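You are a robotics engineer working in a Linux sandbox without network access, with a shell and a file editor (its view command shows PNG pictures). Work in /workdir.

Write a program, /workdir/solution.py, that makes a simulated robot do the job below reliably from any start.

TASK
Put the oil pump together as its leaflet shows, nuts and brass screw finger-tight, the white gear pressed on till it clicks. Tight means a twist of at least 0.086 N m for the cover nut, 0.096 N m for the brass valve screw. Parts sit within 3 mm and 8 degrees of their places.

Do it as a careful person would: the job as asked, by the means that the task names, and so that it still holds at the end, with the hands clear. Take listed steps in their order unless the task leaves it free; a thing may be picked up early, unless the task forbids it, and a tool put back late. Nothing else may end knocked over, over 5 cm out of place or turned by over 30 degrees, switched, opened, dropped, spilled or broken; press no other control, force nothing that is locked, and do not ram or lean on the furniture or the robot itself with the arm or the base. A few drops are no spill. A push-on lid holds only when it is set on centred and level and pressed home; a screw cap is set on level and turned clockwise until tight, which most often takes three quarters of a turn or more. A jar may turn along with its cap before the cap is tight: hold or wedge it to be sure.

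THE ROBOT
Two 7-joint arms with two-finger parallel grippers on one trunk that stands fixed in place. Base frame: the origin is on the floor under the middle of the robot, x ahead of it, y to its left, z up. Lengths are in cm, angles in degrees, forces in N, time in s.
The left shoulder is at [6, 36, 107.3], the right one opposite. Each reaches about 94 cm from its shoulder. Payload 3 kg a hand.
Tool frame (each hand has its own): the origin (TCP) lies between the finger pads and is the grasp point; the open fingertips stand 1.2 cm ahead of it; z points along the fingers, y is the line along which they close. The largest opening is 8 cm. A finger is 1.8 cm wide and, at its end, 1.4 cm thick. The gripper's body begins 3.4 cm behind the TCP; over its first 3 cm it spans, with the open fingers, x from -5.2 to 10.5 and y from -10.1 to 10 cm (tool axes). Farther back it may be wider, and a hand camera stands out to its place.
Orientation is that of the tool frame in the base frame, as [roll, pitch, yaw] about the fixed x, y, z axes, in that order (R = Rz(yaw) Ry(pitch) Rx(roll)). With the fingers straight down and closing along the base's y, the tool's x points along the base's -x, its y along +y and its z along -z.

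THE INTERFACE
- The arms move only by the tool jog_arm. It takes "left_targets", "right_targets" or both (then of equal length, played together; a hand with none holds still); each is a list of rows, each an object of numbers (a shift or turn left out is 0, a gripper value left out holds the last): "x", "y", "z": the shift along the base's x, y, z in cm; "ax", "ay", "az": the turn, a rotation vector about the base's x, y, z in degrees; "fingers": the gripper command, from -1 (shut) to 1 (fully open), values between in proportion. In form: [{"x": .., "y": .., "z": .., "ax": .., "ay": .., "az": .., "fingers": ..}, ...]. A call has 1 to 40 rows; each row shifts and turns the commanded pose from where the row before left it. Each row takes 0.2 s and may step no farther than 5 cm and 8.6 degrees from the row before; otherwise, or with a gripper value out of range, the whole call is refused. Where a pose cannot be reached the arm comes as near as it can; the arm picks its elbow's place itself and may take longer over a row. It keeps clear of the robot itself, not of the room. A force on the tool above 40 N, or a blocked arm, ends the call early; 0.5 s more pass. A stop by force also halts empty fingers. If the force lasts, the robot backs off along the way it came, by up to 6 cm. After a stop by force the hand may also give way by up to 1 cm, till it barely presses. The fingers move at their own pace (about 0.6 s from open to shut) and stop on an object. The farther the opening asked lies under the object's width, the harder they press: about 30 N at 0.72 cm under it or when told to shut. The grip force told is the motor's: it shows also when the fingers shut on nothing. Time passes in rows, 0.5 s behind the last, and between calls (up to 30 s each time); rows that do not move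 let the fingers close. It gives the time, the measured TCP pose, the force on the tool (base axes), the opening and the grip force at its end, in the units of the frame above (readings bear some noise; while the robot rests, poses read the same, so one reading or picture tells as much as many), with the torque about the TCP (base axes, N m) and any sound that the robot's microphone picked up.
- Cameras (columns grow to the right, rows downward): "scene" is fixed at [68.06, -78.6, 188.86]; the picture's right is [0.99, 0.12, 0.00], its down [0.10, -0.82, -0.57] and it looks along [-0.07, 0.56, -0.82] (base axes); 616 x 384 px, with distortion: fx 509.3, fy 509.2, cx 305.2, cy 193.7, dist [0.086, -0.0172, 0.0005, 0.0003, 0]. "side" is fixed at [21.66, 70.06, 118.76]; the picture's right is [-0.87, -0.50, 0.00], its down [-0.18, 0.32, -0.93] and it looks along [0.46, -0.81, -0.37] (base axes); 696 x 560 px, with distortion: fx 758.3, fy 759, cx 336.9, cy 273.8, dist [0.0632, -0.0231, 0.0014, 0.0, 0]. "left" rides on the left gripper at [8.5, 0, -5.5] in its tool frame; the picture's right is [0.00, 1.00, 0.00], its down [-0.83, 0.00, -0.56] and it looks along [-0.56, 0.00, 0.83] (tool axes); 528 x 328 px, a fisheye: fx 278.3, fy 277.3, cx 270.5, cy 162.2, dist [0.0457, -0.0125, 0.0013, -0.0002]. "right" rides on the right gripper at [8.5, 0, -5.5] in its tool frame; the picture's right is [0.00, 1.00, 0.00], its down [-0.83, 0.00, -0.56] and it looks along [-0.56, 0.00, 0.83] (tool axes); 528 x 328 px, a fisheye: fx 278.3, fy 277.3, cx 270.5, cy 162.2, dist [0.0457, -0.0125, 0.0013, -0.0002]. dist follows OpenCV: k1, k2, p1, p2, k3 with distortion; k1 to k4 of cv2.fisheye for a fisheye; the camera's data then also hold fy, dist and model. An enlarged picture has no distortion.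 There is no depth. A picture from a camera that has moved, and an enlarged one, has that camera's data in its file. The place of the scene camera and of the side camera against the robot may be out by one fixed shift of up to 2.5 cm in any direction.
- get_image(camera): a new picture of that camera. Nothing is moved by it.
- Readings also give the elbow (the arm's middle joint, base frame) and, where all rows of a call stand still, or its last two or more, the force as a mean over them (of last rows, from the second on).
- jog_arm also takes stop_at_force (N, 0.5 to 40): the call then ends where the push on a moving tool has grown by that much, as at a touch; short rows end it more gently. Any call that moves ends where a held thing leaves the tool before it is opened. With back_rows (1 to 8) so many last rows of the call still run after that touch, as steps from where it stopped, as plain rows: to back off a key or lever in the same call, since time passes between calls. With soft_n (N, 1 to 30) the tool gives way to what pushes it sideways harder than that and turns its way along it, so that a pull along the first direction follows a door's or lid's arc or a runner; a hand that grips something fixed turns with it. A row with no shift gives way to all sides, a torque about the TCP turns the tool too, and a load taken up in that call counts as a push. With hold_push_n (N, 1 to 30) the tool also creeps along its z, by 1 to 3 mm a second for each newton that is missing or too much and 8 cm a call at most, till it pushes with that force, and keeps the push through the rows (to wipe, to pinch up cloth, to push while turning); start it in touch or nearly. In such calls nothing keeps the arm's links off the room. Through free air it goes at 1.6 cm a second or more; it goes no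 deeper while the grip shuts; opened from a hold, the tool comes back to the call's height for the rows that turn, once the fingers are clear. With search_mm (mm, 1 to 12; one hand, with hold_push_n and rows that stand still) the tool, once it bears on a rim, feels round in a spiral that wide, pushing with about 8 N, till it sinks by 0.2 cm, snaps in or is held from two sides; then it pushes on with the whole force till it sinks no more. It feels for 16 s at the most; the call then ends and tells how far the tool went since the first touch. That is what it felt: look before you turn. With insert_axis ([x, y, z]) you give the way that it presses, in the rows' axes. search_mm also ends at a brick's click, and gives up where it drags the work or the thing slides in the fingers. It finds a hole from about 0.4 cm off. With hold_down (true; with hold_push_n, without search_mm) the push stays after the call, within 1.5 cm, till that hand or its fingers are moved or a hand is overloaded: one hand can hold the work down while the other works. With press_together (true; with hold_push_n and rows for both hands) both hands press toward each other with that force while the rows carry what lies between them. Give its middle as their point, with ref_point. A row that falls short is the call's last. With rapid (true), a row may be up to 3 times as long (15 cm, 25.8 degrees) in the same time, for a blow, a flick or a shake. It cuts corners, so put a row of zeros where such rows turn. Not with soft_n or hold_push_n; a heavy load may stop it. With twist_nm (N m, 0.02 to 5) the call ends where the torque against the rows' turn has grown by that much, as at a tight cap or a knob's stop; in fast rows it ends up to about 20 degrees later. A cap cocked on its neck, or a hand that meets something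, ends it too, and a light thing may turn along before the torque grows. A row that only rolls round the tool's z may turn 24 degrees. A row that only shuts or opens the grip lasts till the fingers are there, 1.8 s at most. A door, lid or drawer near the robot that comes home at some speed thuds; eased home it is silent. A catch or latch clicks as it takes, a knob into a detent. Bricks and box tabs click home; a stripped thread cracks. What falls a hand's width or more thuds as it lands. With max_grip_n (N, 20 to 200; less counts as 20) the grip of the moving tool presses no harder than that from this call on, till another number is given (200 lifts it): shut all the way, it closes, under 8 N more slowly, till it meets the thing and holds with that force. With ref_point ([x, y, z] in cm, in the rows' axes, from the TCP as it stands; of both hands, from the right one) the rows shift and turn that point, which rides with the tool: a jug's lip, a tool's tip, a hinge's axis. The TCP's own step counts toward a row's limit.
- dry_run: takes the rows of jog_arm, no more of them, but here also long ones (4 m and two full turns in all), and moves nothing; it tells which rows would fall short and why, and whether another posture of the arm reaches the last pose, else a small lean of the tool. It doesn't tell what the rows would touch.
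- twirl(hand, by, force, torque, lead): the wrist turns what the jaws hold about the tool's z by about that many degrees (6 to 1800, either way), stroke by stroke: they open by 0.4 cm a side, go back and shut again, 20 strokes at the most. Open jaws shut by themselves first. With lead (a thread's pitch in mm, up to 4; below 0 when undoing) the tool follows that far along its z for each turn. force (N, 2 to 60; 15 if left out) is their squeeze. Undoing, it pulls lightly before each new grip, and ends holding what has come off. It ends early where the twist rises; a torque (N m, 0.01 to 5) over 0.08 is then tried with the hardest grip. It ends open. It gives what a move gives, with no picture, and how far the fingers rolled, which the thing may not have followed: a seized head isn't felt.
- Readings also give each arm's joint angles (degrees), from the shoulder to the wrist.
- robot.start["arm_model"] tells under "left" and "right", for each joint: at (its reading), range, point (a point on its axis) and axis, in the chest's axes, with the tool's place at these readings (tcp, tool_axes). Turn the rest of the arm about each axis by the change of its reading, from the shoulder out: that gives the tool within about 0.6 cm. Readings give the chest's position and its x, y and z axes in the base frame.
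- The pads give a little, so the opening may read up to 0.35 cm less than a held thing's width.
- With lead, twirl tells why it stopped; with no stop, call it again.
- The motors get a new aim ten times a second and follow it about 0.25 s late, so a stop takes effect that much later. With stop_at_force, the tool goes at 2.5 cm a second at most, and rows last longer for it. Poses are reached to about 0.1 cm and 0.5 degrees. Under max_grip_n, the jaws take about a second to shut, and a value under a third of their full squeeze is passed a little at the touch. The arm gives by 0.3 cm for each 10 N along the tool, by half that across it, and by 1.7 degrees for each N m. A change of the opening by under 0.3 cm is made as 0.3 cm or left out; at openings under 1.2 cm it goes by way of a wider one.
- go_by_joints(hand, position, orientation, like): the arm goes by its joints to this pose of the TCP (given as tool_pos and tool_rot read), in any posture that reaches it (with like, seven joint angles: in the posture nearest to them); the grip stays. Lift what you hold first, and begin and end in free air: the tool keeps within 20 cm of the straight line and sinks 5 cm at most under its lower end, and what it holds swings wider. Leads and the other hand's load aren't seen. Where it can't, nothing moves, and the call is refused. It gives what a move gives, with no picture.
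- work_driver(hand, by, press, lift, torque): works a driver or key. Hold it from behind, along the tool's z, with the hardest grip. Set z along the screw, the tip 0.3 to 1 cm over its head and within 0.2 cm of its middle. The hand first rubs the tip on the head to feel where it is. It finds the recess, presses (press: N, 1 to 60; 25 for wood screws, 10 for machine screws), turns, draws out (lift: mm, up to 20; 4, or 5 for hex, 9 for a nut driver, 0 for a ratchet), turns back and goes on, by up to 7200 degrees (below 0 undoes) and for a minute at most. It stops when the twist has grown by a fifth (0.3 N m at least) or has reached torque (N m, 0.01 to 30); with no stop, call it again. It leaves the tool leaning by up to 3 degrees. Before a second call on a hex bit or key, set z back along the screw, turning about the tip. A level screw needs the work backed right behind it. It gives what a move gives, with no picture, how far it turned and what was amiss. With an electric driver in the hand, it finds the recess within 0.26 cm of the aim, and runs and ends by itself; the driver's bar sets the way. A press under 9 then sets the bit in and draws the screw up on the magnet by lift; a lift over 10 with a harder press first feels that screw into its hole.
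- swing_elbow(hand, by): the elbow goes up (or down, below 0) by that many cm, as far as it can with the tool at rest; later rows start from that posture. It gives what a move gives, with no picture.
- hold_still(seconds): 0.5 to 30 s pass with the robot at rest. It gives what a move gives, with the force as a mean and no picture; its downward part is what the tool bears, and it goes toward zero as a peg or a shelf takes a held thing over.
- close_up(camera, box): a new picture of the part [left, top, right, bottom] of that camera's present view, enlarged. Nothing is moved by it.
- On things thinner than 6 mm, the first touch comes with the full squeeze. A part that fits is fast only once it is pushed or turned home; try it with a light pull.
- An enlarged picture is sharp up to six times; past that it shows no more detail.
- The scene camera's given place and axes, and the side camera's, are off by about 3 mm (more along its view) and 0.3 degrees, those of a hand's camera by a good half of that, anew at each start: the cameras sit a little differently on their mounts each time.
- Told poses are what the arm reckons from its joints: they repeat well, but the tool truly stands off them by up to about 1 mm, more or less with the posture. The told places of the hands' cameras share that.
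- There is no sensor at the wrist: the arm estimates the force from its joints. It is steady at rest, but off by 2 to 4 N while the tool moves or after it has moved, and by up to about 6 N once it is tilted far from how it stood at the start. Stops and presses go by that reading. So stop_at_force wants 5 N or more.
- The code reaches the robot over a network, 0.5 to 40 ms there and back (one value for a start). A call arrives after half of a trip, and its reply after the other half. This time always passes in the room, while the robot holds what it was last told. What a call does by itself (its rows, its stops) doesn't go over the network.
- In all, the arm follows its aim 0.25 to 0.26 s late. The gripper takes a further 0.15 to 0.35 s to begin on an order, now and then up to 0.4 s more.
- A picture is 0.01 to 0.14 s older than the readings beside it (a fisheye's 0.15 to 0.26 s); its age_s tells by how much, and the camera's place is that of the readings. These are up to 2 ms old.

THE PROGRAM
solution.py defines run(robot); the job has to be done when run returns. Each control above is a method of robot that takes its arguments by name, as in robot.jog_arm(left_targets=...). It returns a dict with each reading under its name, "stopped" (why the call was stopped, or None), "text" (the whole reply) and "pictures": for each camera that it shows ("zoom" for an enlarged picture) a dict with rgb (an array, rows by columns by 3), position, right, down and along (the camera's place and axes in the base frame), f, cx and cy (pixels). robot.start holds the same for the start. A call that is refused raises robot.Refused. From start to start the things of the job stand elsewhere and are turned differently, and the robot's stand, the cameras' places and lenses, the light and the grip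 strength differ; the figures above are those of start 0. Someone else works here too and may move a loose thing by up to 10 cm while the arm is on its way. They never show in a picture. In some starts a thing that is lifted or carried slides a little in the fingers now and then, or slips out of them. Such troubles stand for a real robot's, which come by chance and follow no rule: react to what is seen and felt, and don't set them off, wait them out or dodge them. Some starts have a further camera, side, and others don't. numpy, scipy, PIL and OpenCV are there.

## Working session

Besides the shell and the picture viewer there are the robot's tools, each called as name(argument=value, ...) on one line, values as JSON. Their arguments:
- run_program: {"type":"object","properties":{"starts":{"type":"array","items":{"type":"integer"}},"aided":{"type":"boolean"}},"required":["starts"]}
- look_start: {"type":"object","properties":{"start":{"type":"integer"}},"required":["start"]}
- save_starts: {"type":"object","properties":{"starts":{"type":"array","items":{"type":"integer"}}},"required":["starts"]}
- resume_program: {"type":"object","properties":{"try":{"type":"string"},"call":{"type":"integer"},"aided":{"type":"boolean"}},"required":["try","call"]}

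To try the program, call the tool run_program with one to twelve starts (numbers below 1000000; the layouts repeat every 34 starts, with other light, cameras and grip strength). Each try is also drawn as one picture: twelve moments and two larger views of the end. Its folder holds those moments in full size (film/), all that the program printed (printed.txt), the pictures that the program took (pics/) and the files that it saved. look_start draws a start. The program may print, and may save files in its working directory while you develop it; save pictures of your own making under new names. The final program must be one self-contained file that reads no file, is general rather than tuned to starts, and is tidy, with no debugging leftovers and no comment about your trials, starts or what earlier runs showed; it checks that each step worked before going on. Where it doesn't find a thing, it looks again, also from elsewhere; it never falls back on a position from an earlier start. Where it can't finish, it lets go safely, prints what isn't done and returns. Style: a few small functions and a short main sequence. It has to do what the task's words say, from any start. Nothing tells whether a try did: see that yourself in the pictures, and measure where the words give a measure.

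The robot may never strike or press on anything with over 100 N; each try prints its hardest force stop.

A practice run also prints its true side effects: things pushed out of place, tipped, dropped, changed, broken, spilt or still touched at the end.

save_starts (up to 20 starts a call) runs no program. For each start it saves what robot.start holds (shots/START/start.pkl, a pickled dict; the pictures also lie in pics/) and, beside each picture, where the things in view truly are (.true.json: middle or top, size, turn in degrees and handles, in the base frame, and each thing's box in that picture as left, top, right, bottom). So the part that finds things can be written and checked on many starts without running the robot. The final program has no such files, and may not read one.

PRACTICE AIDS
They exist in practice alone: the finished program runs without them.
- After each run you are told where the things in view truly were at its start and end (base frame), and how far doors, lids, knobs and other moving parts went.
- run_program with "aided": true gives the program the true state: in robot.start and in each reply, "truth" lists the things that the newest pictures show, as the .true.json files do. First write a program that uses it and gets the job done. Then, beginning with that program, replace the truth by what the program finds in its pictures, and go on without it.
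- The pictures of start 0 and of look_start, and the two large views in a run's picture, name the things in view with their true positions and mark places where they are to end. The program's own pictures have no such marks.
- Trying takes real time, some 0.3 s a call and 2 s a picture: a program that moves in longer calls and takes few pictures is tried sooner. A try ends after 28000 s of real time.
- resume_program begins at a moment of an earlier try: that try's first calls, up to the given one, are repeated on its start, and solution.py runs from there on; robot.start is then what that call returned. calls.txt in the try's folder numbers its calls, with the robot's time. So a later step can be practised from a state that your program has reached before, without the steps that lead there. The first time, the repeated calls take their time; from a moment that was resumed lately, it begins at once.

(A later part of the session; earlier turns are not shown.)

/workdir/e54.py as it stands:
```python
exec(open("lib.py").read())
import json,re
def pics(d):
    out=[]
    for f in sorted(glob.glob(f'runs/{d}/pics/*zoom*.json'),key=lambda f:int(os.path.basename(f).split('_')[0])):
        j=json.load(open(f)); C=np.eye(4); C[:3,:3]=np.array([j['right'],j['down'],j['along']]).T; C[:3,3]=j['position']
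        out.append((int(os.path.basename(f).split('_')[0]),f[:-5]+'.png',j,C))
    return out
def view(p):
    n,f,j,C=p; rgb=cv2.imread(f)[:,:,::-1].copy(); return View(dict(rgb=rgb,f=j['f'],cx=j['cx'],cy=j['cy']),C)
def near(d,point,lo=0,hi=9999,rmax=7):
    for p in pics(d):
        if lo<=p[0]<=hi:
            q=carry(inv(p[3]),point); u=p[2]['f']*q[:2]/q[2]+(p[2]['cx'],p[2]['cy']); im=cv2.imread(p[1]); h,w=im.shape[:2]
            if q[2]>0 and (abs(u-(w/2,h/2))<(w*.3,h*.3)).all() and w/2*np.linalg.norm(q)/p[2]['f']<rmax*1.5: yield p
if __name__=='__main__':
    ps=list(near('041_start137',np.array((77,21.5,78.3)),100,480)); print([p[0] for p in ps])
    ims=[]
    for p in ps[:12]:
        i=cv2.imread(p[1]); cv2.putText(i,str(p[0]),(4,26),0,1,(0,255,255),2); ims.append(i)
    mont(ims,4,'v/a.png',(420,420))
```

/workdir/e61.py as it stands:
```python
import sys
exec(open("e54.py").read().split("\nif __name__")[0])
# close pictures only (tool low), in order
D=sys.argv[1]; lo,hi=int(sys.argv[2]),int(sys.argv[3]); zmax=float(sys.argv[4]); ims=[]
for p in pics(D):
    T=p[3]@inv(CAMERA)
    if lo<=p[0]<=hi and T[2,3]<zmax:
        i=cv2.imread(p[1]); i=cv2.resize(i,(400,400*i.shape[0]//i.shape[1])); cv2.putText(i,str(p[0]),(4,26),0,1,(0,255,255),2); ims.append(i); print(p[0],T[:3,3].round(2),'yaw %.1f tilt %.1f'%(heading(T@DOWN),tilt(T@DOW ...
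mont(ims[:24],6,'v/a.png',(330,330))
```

View /workdir/v/a.png

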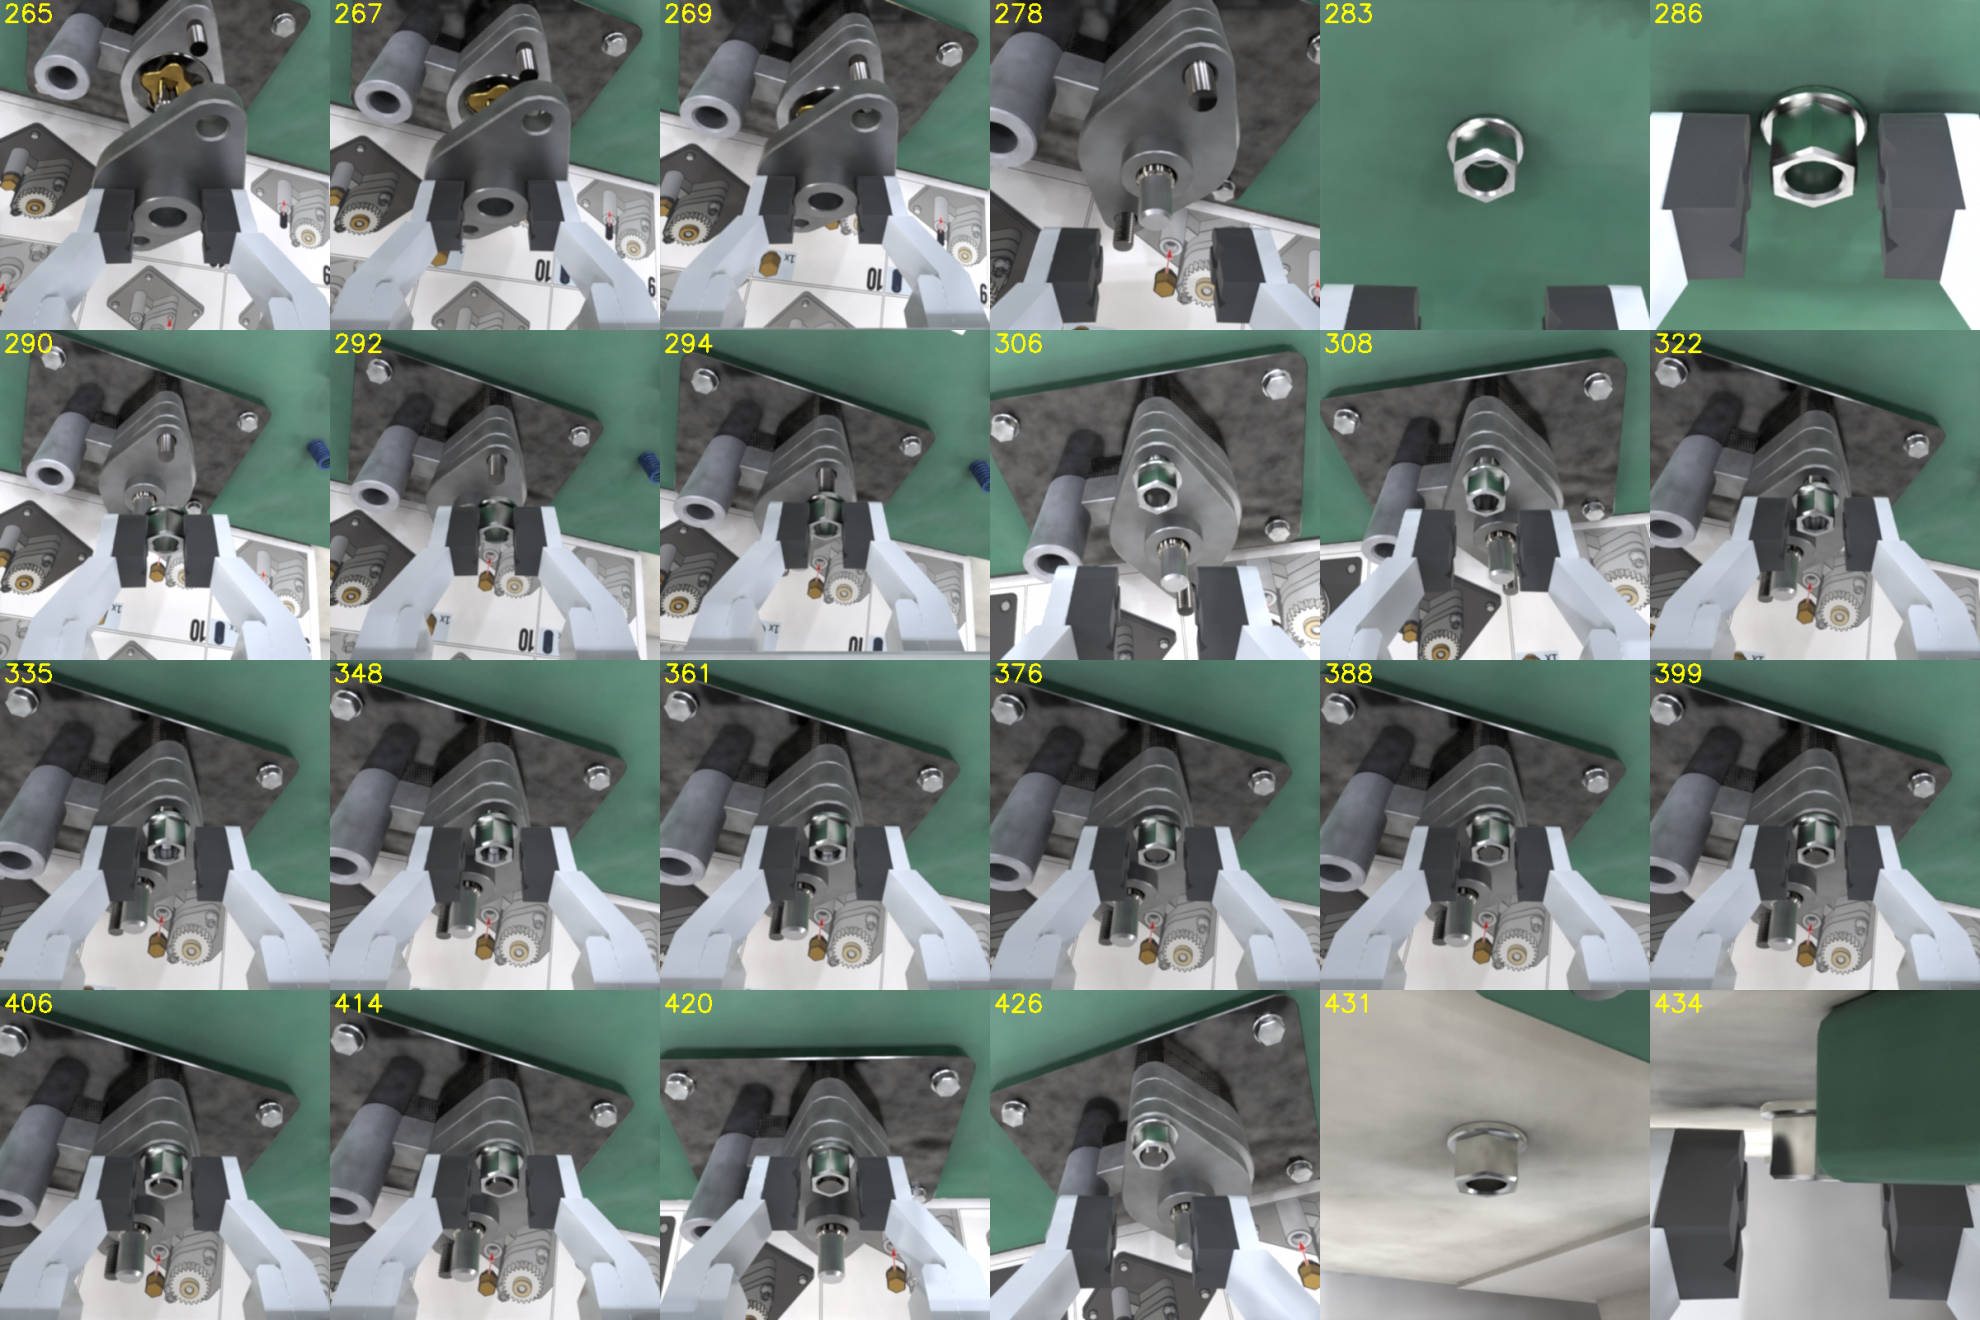

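```bash
cd /workdir && python3 e61.py 042_start144 90 470 86
```

```text
90 [62.54 19.46 77.04] yaw 19.8 tilt 10.4
193 [67.95  9.57 80.92] yaw 9.3 tilt 5.0
196 [68.04  9.43 77.03] yaw 9.9 tilt 5.5
274 [63.82 -1.4  83.29] yaw 45.3 tilt 0.0
277 [78.91  1.07 84.47] yaw -30.3 tilt 9.9
281 [66.59  3.58 82.86] yaw 75.0 tilt 0.0
287 [ 78.76 -11.47  84.48] yaw 59.8 tilt 0.5
290 [73.71 -6.77 84.4 ] yaw 15.1 tilt 0.0
346 [64.21 -1.3  83.22] yaw -0.1 tilt 9.9
349 [66.76  3.47 82.97] yaw -0.1 tilt 0.0
353 [64.34 -1.27 83.11] yaw -15.1 tilt 0.6
356 [59.69 14.17 81.78] yaw 74.9 tilt 0.0
361 [72.24  5.18 81.14] yaw -53.0 tilt 9.8
451 [59.67 14.03 81.97] yaw 59.7 tilt 0.0
454 [64.05 -1.36 83.23] yaw -60.1 tilt 0.7
457 [64.18 -1.26 83.14] yaw -60.0 tilt 0.0
461 [66.73  3.54 82.8 ] yaw -0.0 tilt 0.0
465 [72.38  5.27 80.95] yaw -62.5 tilt 9.8
468 [72.43  5.31 77.17] yaw -62.5 tilt 10.3
```

View /workdir/v/a.png

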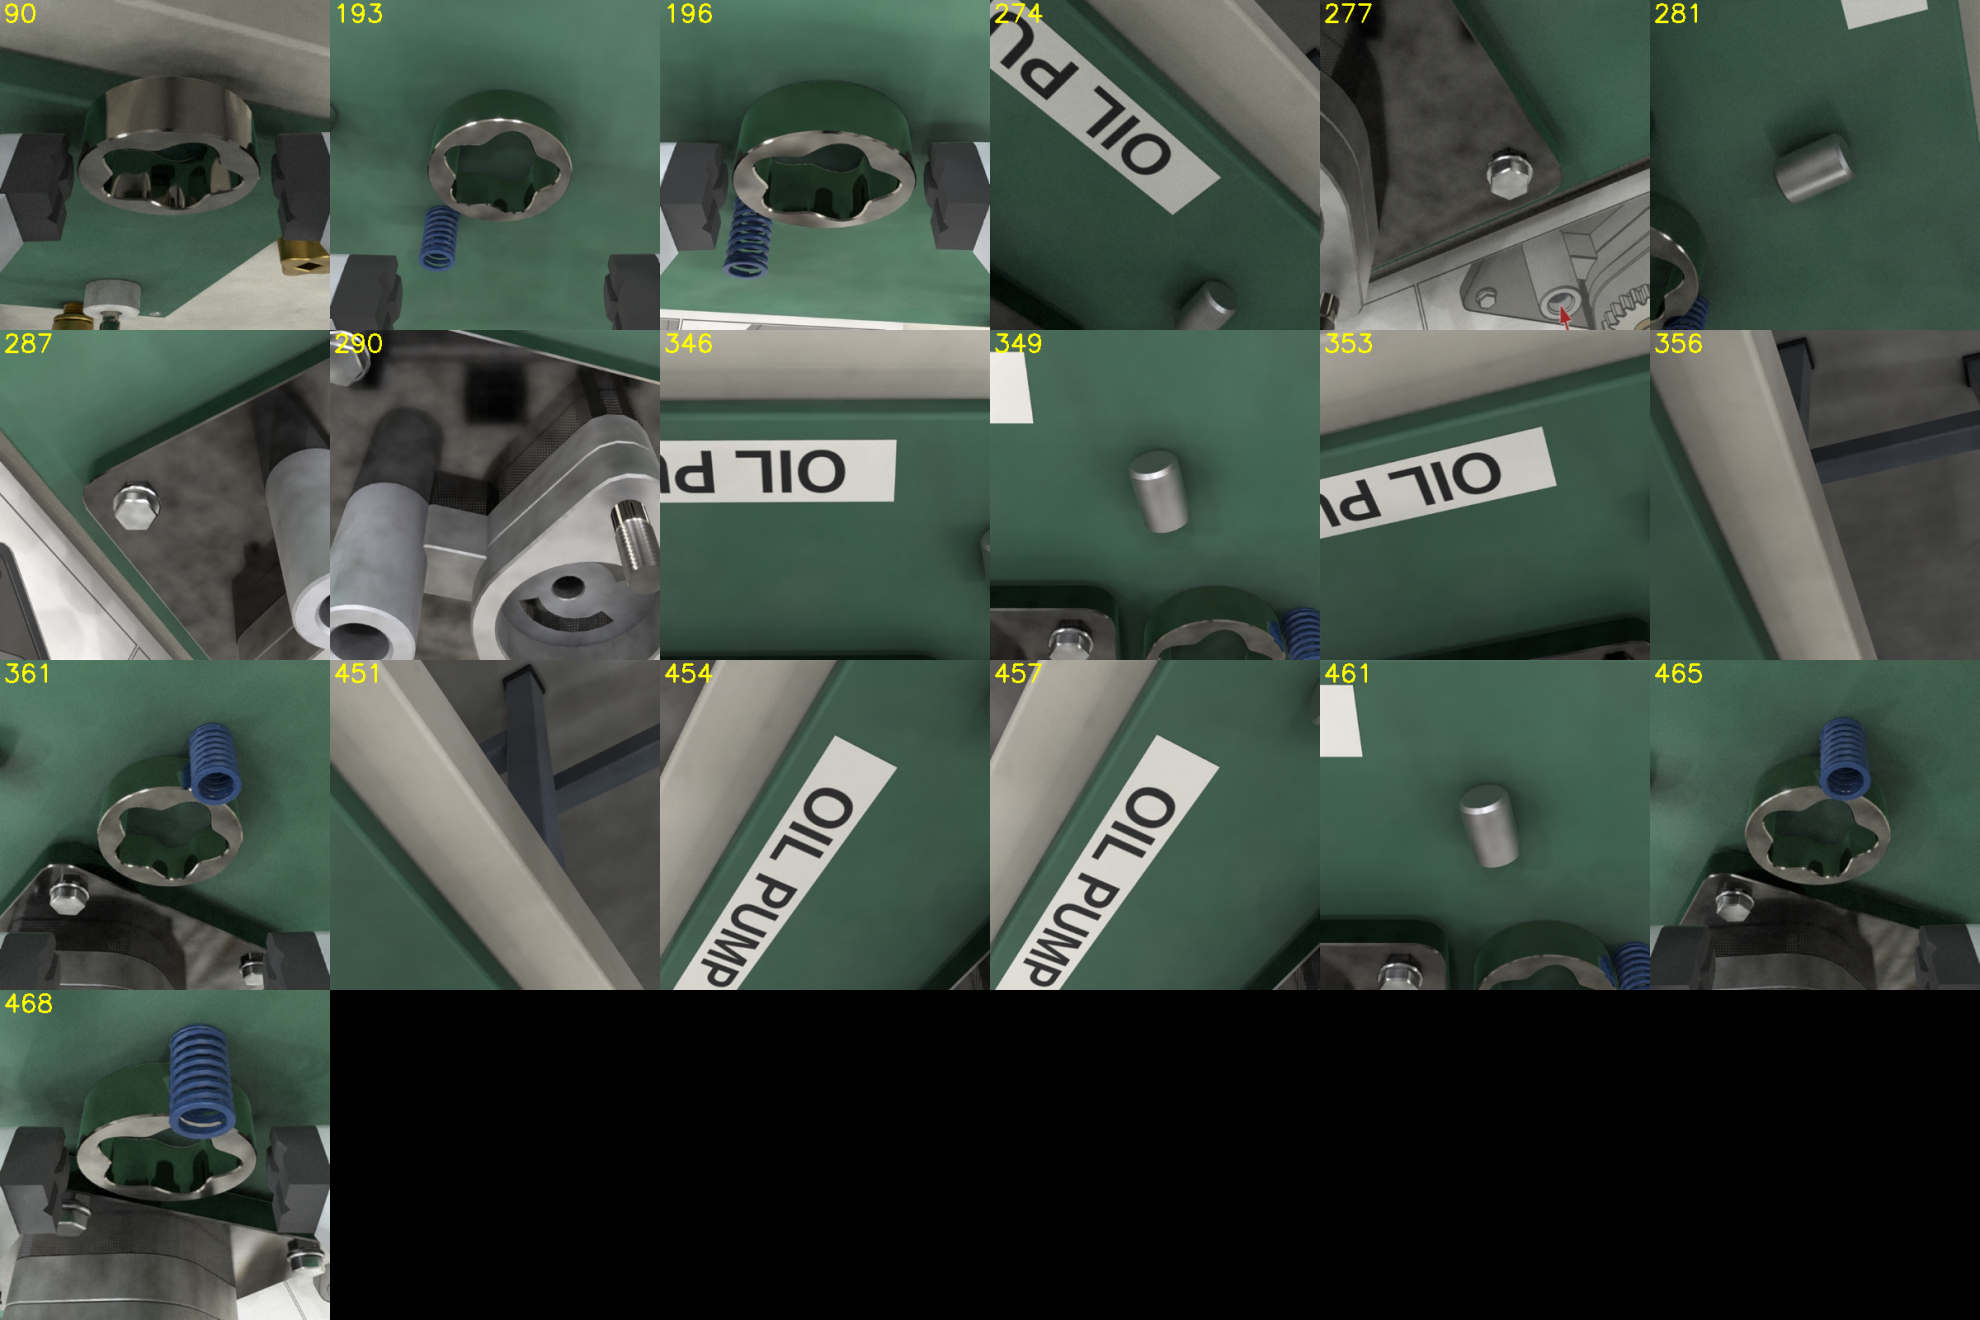

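run_program(starts=[149,150,151,152,153,154,155,156])

```text
start 149: the program ran to its end; ended at 2209 s after 1407 calls; force stops 0; side effects: none; picture: runs/043_start149/film.png
truly, at the start (base frame, cm): outer rotor middle [72.9, 3.6, 75.9], turned 168.0 degrees; inner rotor middle [80.4, 6.6, 75.9], turned 113.0 degrees; pump shaft middle [82.0, 16.5, 78.3], turned -90.0 degrees; pump cover middle [80.6, -27.2, 76.0], turned 86.0 degrees; relief plunger middle [86.4, 1.5, 76.1], turned 39.0 degrees; blue relief spring middle [74.1, 8.7, 76.1], turned 108.0 degrees; cover nut middle [80.4, -36.3, 75.7], turned 6.0 degrees; cover nut middle [72.2, -20.6, 75.7], turned 74.0 degrees; white drive gear middle [72.7, -43.7, 74.7], turned 139.0 degrees; brass valve screw middle [83.2, 1.9, 76.1], turned 97.0 degrees
truly, at the end (base frame, cm): outer rotor middle [80.6, -8.8, 78.5], turned -160.0 degrees; inner rotor middle [80.6, -9.1, 78.5], turned 92.0 degrees; pump shaft middle [80.6, -9.1, 79.5], turned -89.0 degrees; pump cover middle [80.5, -9.1, 80.0], turned 92.0 degrees; relief plunger middle [88.6, -3.1, 74.6], turned 9.0 degrees; blue relief spring middle [74.1, 8.7, 76.1], turned 108.0 degrees; cover nut middle [84.2, -9.0, 80.6], turned 0.0 degrees; cover nut middle [77.0, -9.2, 80.6], turned 50.0 degrees; white drive gear middle [80.6, -9.1, 81.9], turned 67.0 degrees; brass valve screw middle [83.2, 1.9, 76.1], turned 97.0 degrees; bucket tappet middle [53.7, -67.5, 75.1], turned -90.0 degrees; bucket tappet middle [59.5, -67.5, 75.1], turned -90.0 degrees
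relief plunger: the fingers did not close on the relief plunger as they should
relief plunger: the relief plunger is not in sight
relief plunger: the relief plunger is not in sight
relief plunger: the relief plunger is not in sight
relief plunger: the relief plunger is not in sight
relief plunger: the relief plunger is not in sight
relief plunger: the relief plunger is not where it was
relief plunger: the relief plunger is not in sight
Not done: relief plunger, relief spring, valve screw

start 150: the program ran to its end; ended at 1349 s after 735 calls; force stops 1, the hardest at 40 N; side effects: none; picture: runs/043_start150/film.png
truly, at the start (base frame, cm): outer rotor middle [79.4, 20.1, 75.3], turned 75.0 degrees; inner rotor middle [69.5, 12.3, 75.9], turned -54.0 degrees; pump shaft middle [72.0, 21.5, 78.3], turned -90.0 degrees; pump cover middle [71.9, -23.3, 76.0], turned 163.0 degrees; relief plunger middle [73.6, 29.9, 74.9], turned -25.0 degrees; blue relief spring middle [78.6, 26.8, 74.9], turned -114.0 degrees; cover nut middle [61.6, -17.3, 75.7], turned -30.0 degrees; cover nut middle [74.3, -31.3, 75.7], turned 70.0 degrees; white drive gear middle [61.9, -37.7, 75.4], turned -103.0 degrees; brass valve screw middle [64.0, 16.6, 76.1], turned 81.0 degrees; oil pump body middle [70.7, -5.0, 78.2], turned -90.0 degrees
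truly, at the end (base frame, cm): outer rotor middle [70.8, -4.4, 78.5], turned 56.0 degrees; inner rotor middle [70.8, -4.6, 78.5], turned -89.0 degrees; pump shaft middle [70.8, -4.6, 79.5], turned -89.0 degrees; pump cover middle [70.8, -4.6, 80.0], turned 91.0 degrees; relief plunger middle [70.8, -9.6, 77.5], turned -74.0 degrees; blue relief spring middle [70.8, -9.6, 79.3], turned -147.0 degrees; cover nut middle [67.2, -4.6, 80.6], turned -7.0 degrees; cover nut middle [74.4, -4.5, 80.6], turned 42.0 degrees; white drive gear middle [70.8, -4.6, 81.9], turned -20.0 degrees; brass valve screw middle [70.8, -9.6, 81.4], turned 141.0 degrees; bucket tappet middle [43.7, -62.5, 75.1], turned -90.0 degrees; bucket tappet middle [49.5, -62.5, 75.1], turned -90.0 degrees; red exhaust camshaft middle [56.8, -66.5, 77.4], turned -90.0 degrees; blue inlet camshaft middle [65.2, -66.5, 77.4], turned -90.0 degrees; camshaft rest middle [61.0, -67.3, 75.5], turned -90.0 degrees
relief spring: the relief spring is not where it was
The oil pump is assembled.

start 151: the program ran to its end; ended at 1353 s after 679 calls; force stops 0; side effects: none; picture: runs/043_start151/film.png
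truly, at the start (base frame, cm): outer rotor middle [75.0, 24.4, 75.9], turned -55.0 degrees; inner rotor middle [83.4, 25.0, 75.9], turned 39.0 degrees; pump shaft middle [82.0, 31.5, 78.3], turned -90.0 degrees; pump cover middle [69.0, 4.0, 76.0], turned -9.0 degrees; relief plunger middle [75.8, 18.1, 76.1], turned 38.0 degrees; blue relief spring middle [78.3, -7.6, 76.1], turned 11.0 degrees; cover nut middle [69.5, -5.8, 75.7], turned -1.0 degrees; cover nut middle [82.7, -11.6, 75.7], turned -115.0 degrees; white drive gear middle [75.6, -14.1, 75.9], turned -167.0 degrees; brass valve screw middle [86.6, 37.7, 74.9], turned 104.0 degrees; oil pump body middle [80.7, 5.0, 78.2], turned -90.0 degrees
truly, at the end (base frame, cm): outer rotor middle [78.1, 6.9, 78.5], turned -98.0 degrees; inner rotor middle [78.0, 6.6, 78.5], turned -12.0 degrees; pump shaft middle [78.1, 6.6, 79.5], turned -108.0 degrees; pump cover middle [78.1, 6.6, 80.0], turned -99.0 degrees; relief plunger middle [77.2, 1.8, 77.5], turned -34.0 degrees; blue relief spring middle [77.2, 1.7, 79.3], turned 43.0 degrees; cover nut middle [81.6, 6.1, 80.6], turned -34.0 degrees; cover nut middle [74.5, 7.3, 80.6], turned -140.0 degrees; white drive gear middle [78.1, 6.6, 81.9], turned -163.0 degrees; brass valve screw middle [77.2, 1.7, 81.4], turned 121.0 degrees; bucket tappet middle [53.7, -52.5, 75.1], turned -90.0 degrees; bucket tappet middle [59.5, -52.5, 75.1], turned -90.0 degrees; red exhaust camshaft middle [66.8, -56.5, 77.4], turned -90.0 degrees; camshaft rest middle [71.0, -57.3, 75.5], turned -90.0 degrees; blue inlet camshaft middle [75.2, -56.5, 77.4], turned -90.0 degrees
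The oil pump is assembled.

start 152: the program ran to its end; ended at 1323 s after 732 calls; force stops 0; side effects: none; picture: runs/043_start152/film.png
truly, at the start (base frame, cm): outer rotor middle [70.6, 15.0, 75.9], turned -72.0 degrees; inner rotor middle [61.7, 13.9, 75.9], turned 24.0 degrees; pump shaft middle [72.0, 21.5, 78.3], turned -90.0 degrees; pump cover middle [71.0, -18.8, 76.0], turned -86.0 degrees; relief plunger middle [76.7, 28.7, 74.9], turned 50.0 degrees; blue relief spring middle [58.0, 19.5, 76.1], turned -109.0 degrees; cover nut middle [65.4, 7.0, 75.7], turned 41.0 degrees; cover nut middle [70.0, -42.4, 74.5], turned -147.0 degrees; white drive gear middle [60.7, -25.4, 75.9], turned 168.0 degrees; brass valve screw middle [81.9, 21.7, 74.9], turned -178.0 degrees; oil pump body middle [70.7, -5.0, 78.2], turned -90.0 degrees; oil pump leaflet middle [87.8, -5.8, 87.3], turned -91.0 degrees
truly, at the end (base frame, cm): outer rotor middle [70.7, -4.1, 78.5], turned -91.0 degrees; inner rotor middle [70.7, -4.3, 78.5], turned 89.0 degrees; pump shaft middle [70.8, -4.3, 79.5], turned -92.0 degrees; pump cover middle [70.7, -4.3, 80.0], turned -91.0 degrees; relief plunger middle [70.7, -9.3, 77.5], turned -40.0 degrees; blue relief spring middle [70.7, -9.4, 79.3], turned -28.0 degrees; cover nut middle [74.3, -4.4, 80.6], turned 49.0 degrees; cover nut middle [67.1, -4.3, 80.6], turned -133.0 degrees; white drive gear middle [70.8, -4.3, 81.9], turned 164.0 degrees; brass valve screw middle [70.7, -9.3, 81.4], turned -170.0 degrees; bucket tappet middle [43.7, -62.5, 75.1], turned -90.0 degrees; bucket tappet middle [49.5, -62.5, 75.1], turned -90.0 degrees; red exhaust camshaft middle [56.8, -66.5, 77.4],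 turned -90.0 degrees; blue inlet camshaft middle [65.2, -66.5, 77.4], turned -90.0 degrees; camshaft rest middle [61.0, -67.3, 75.5], turned -90.0 degrees
relief spring: the right hand was stopped: stopped in row 6 (right hand): the held thing left the tool; the commanded pose is now the measured one
The oil pump is assembled.

start 153: the program ran to its end; ended at 1706 s after 1004 calls; force stops 0; side effects: none; picture: runs/043_start153/film.png
truly, at the start (base frame, cm): outer rotor middle [64.9, 23.5, 74.7], turned -169.0 degrees; inner rotor middle [64.6, -3.3, 75.9], turned -153.0 degrees; pump shaft middle [77.0, 16.5, 78.3], turned -90.0 degrees; pump cover middle [72.3, -32.7, 76.0], turned 14.0 degrees; relief plunger middle [71.6, 4.3, 76.1], turned 45.0 degrees; blue relief spring middle [69.3, 0.7, 76.1], turned -86.0 degrees; cover nut middle [66.8, -8.3, 75.7], turned 142.0 degrees; cover nut middle [85.3, -39.5, 74.5], turned 101.0 degrees; white drive gear middle [65.0, -14.5, 75.9], turned 81.0 degrees; brass valve screw middle [73.4, 11.4, 76.1], turned 109.0 degrees; oil pump body middle [75.7, -10.0, 78.2], turned -90.0 degrees; oil pump leaflet middle [93.1, -10.0, 87.3], turned -90.0 degrees
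truly, at the end (base frame, cm): outer rotor middle [75.8, -9.1, 78.5], turned -165.0 degrees; inner rotor middle [75.8, -9.3, 78.5], turned 177.0 degrees; pump shaft middle [75.8, -9.3, 79.5], turned -96.0 degrees; pump cover middle [75.8, -9.3, 80.0], turned 87.0 degrees; relief plunger middle [75.6, -14.4, 77.5], turned 92.0 degrees; blue relief spring middle [75.5, -14.3, 79.3], turned 107.0 degrees; cover nut middle [72.2, -9.2, 80.6], turned 115.0 degrees; cover nut middle [79.4, -9.6, 80.6], turned 57.0 degrees; white drive gear middle [75.8, -9.3, 81.9], turned 79.0 degrees; brass valve screw middle [75.5, -14.4, 81.4], turned 127.0 degrees; bucket tappet middle [48.7, -67.5, 75.1], turned -90.0 degrees; bucket tappet middle [54.5, -67.5, 75.1], turned -90.0 degrees; red exhaust camshaft middle [61.8, -71.5, 77.4], turned -90.0 degrees
shaft: the left hand was stopped: stopped in row 5 (left hand): the held thing left the tool; the commanded pose is now the measured one
relief spring: the right hand was stopped: stopped in row 5 (right hand): the held thing left the tool; the commanded pose is now the measured one
relief spring: the right hand was stopped: stopped in row 6 (right hand): the held thing left the tool; the commanded pose is now the measured one
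relief spring: the relief spring is not between the fingers
The oil pump is assembled.

start 154: the program ran to its end; ended at 1371 s after 674 calls; force stops 0; side effects: none; picture: runs/043_start154/film.png
truly, at the start (base frame, cm): outer rotor middle [80.5, 20.1, 74.7], turned -94.0 degrees; inner rotor middle [89.1, 13.3, 74.7], turned -14.0 degrees; pump shaft middle [82.0, 11.5, 78.3], turned -90.0 degrees; pump cover middle [70.9, -49.0, 75.5], turned 55.0 degrees; relief plunger middle [75.7, 20.1, 74.9], turned -93.0 degrees; blue relief spring middle [75.7, 2.5, 76.1], turned 45.0 degrees; cover nut middle [79.2, -29.1, 75.7], turned 80.0 degrees; cover nut middle [65.9, -7.2, 74.5], turned -60.0 degrees; white drive gear middle [84.3, -43.2, 75.9], turned -37.0 degrees; brass valve screw middle [72.5, 9.3, 76.1], turned 133.0 degrees; oil pump body middle [80.7, -15.0, 78.2], turned -90.0 degrees; oil pump leaflet middle [98.1, -15.0, 87.3], turned -90.0 degrees
truly, at the end (base frame, cm): outer rotor middle [80.5, -13.8, 78.5], turned -20.0 degrees; inner rotor middle [80.5, -14.0, 78.5], turned -3.0 degrees; pump shaft middle [80.5, -14.0, 79.5], turned -94.0 degrees; pump cover middle [80.5, -14.0, 80.0], turned 89.0 degrees; relief plunger middle [80.3, -19.0, 77.5], turned -64.0 degrees; blue relief spring middle [80.3, -19.0, 79.3], turned 94.0 degrees; cover nut middle [76.9, -13.9, 80.6], turned 43.0 degrees; cover nut middle [84.1, -14.1, 80.6], turned -66.0 degrees; white drive gear middle [80.5, -14.0, 81.9], turned -37.0 degrees; brass valve screw middle [80.3, -19.0, 81.4], turned -162.0 degrees; bucket tappet middle [53.7, -72.5, 75.1], turned -90.0 degrees; bucket tappet middle [59.5, -72.5, 75.1], turned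 -90.0 degrees
The oil pump is assembled.

start 155: the program ran to its end; ended at 1437 s after 762 calls; force stops 0; side effects: none; picture: runs/043_start155/film.png
truly, at the start (base frame, cm): outer rotor middle [87.0, 20.8, 74.7], turned -77.0 degrees; inner rotor middle [72.4, 21.5, 75.9], turned 133.0 degrees; pump shaft middle [77.0, 21.5, 78.3], turned -90.0 degrees; pump cover middle [75.6, -38.7, 75.5], turned 134.0 degrees; relief plunger middle [71.3, 28.9, 74.9], turned -165.0 degrees; blue relief spring middle [68.6, 6.1, 76.1], turned -80.0 degrees; cover nut middle [77.0, -27.3, 75.7], turned 97.0 degrees; cover nut middle [67.5, -14.7, 75.7], turned 71.0 degrees; white drive gear middle [73.5, -19.6, 75.9], turned -80.0 degrees; brass valve screw middle [64.5, 1.1, 76.1], turned -169.0 degrees; oil pump body middle [75.7, -5.0, 78.2], turned -90.0 degrees; oil pump leaflet middle [93.1, -5.4, 87.3], turned -88.0 degrees
truly, at the end (base frame, cm): outer rotor middle [75.8, -4.1, 78.5], turned -86.0 degrees; inner rotor middle [75.9, -4.4, 78.5], turned 89.0 degrees; pump shaft middle [75.8, -4.3, 79.5], turned -93.0 degrees; pump cover middle [75.9, -4.4, 80.0], turned 88.0 degrees; relief plunger middle [75.7, -9.3, 77.5], turned 166.0 degrees; blue relief spring middle [75.7, -9.4, 79.3], turned -21.0 degrees; cover nut middle [72.2, -4.3, 80.6], turned 106.0 degrees; cover nut middle [79.4, -4.4, 80.6], turned 55.0 degrees; white drive gear middle [75.8, -4.3, 81.9], turned -99.0 degrees; brass valve screw middle [75.7, -9.4, 81.4], turned -101.0 degrees; bucket tappet middle [48.7, -62.5, 75.1], turned -90.0 degrees; bucket tappet middle [54.5, -62.5, 75.1], turned -90.0 degrees; red exhaust camshaft middle [61.8,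 -66.5, 77.4], turned -90.0 degrees; blue inlet camshaft middle [70.2, -66.5, 77.4], turned -90.0 degrees; camshaft rest middle [66.0, -67.3, 75.5], turned -90.0 degrees
cover: the right hand was stopped: stopped in row 5 (right hand): the held thing left the tool; the commanded pose is now the measured one
The oil pump is assembled.

start 156: the program ran to its end; ended at 1414 s after 820 calls; force stops 0; side effects: none; picture: runs/043_start156/film.png
truly, at the start (base frame, cm): outer rotor middle [70.3, 11.1, 75.9], turned -84.0 degrees; inner rotor middle [78.1, 9.9, 75.9], turned 5.0 degrees; pump shaft middle [77.0, 21.5, 78.3], turned -90.0 degrees; pump cover middle [73.5, -19.2, 76.0], turned 111.0 degrees; relief plunger middle [74.8, 30.1, 74.9], turned -48.0 degrees; blue relief spring middle [69.7, 5.4, 76.1], turned 115.0 degrees; cover nut middle [72.7, -42.0, 74.5], turned -141.0 degrees; cover nut middle [67.8, -26.2, 75.7], turned 51.0 degrees; white drive gear middle [63.0, -19.1, 75.9], turned -24.0 degrees; brass valve screw middle [77.7, 16.4, 76.1], turned -96.0 degrees; oil pump body middle [75.7, -5.0, 78.2], turned -90.0 degrees
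truly, at the end (base frame, cm): outer rotor middle [75.7, -4.2, 78.5], turned -90.0 degrees; inner rotor middle [75.6, -4.4, 78.5], turned -4.0 degrees; pump shaft middle [75.6, -4.4, 79.5], turned -102.0 degrees; pump cover middle [75.7, -4.4, 80.0], turned 90.0 degrees; relief plunger middle [75.7, -9.4, 77.5], turned -107.0 degrees; blue relief spring middle [75.7, -9.4, 79.3], turned 63.0 degrees; cover nut middle [79.3, -4.4, 80.6], turned -124.0 degrees; cover nut middle [72.1, -4.4, 80.6], turned 45.0 degrees; white drive gear middle [75.6, -4.4, 81.9], turned -20.0 degrees; brass valve screw middle [75.6, -9.4, 81.4], turned -132.0 degrees; bucket tappet middle [48.7, -62.5, 75.1], turned -90.0 degrees; bucket tappet middle [54.5, -62.5, 75.1], turned -90.0 degrees; red exhaust camshaft middle [61.8, -66.5, 77.4], turned -90.0 degrees; blue inlet camshaft middle [70.2, -66.5, 77.4], turned -90.0 degrees; camshaft rest middle [66.0, -67.3, 75.5], turned -90.0 degrees
shaft: the left hand was stopped: stopped in row 5 (left hand): the held thing left the tool; the commanded pose is now the measured one
drive gear: the right hand was stopped: stopped in row 5 (right hand): the held thing left the tool; the commanded pose is now the measured one
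The oil pump is assembled.
```

```bash
cd /workdir && python3 e61.py 043_start149 520 1500 86 | tail -40
```

```text
745 [ 85.64 -37.72  83.26] yaw 15.0 tilt 10.2
799 [68.95 -6.33 83.31] yaw -0.1 tilt 0.4
803 [ 76.79 -11.96  84.48] yaw 14.7 tilt 0.0
806 [76.54 -6.99 84.43] yaw 44.9 tilt 0.8
810 [ 76.51 -11.67  84.45] yaw 15.2 tilt 0.0
874 [68.9  -6.37 83.16] yaw -0.1 tilt 0.3
879 [83.93 -3.67 84.37] yaw 30.0 tilt 20.1
882 [ 76.64 -11.62  84.47] yaw 0.0 tilt 0.0
945 [68.92 -6.18 83.26] yaw -0.3 tilt 0.2
948 [68.85 -6.17 83.23] yaw 15.2 tilt 0.4
954 [ 84.33 -16.05  84.39] yaw -14.9 tilt 10.1
958 [68.73 -7.07 83.27] yaw 15.0 tilt 0.2
1030 [83.93 -3.63 84.53] yaw 0.3 tilt 19.7
1033 [ 84.24 -15.95  84.53] yaw -30.4 tilt 20.2
1036 [68.81 -7.09 83.24] yaw 30.1 tilt 10.0
1039 [69.06 -6.54 83.26] yaw 0.0 tilt 0.4
1101 [83.76 -3.46 84.63] yaw 29.9 tilt 19.8
1104 [84.02 -3.5  84.43] yaw 0.2 tilt 20.3
1108 [69.12 -6.83 83.23] yaw 44.9 tilt 0.0
1182 [83.91 -3.58 84.49] yaw -0.2 tilt 19.9
1186 [83.82 -3.4  84.43] yaw 30.3 tilt 20.2
1189 [69.12 -6.88 83.27] yaw 59.6 tilt 0.4
1192 [68.82 -6.01 83.33] yaw -59.8 tilt 0.2
1239 [68.79 -6.35 83.23] yaw -0.1 tilt 0.6
1244 [ 75.85 -15.71  84.45] yaw 15.1 tilt 0.3
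1248 [ 84.3  -16.06  84.46] yaw -15.1 tilt 10.3
1252 [ 75.68 -16.42  84.47] yaw -15.0 tilt 10.1
1308 [68.79 -6.51 83.16] yaw -45.1 tilt 10.0
1313 [ 75.71 -15.58  84.41] yaw 15.1 tilt 0.0
1316 [ 78.4  -11.72  84.47] yaw 29.9 tilt 9.9
1320 [ 83.73 -16.13  84.5 ] yaw -14.9 tilt 20.4
1324 [68.97 -6.41 80.74] yaw -22.1 tilt 33.5
1384 [69.11 -6.54 83.3 ] yaw -0.2 tilt 0.5
1388 [ 77.93 -12.1   84.26] yaw 15.1 tilt 10.1
1392 [ 76.76 -11.6   84.33] yaw -0.2 tilt 0.0
1396 [75.08 -8.05 84.5 ] yaw 0.2 tilt 10.0
1456 [68.89 -6.25 83.23] yaw -14.8 tilt 10.1
1460 [ 77.86 -12.25  84.41] yaw -15.2 tilt 9.7
1465 [75.51 -7.43 84.43] yaw 30.0 tilt 0.5
1468 [ 75.68 -11.43  84.29] yaw -15.1 tilt 0.0
```

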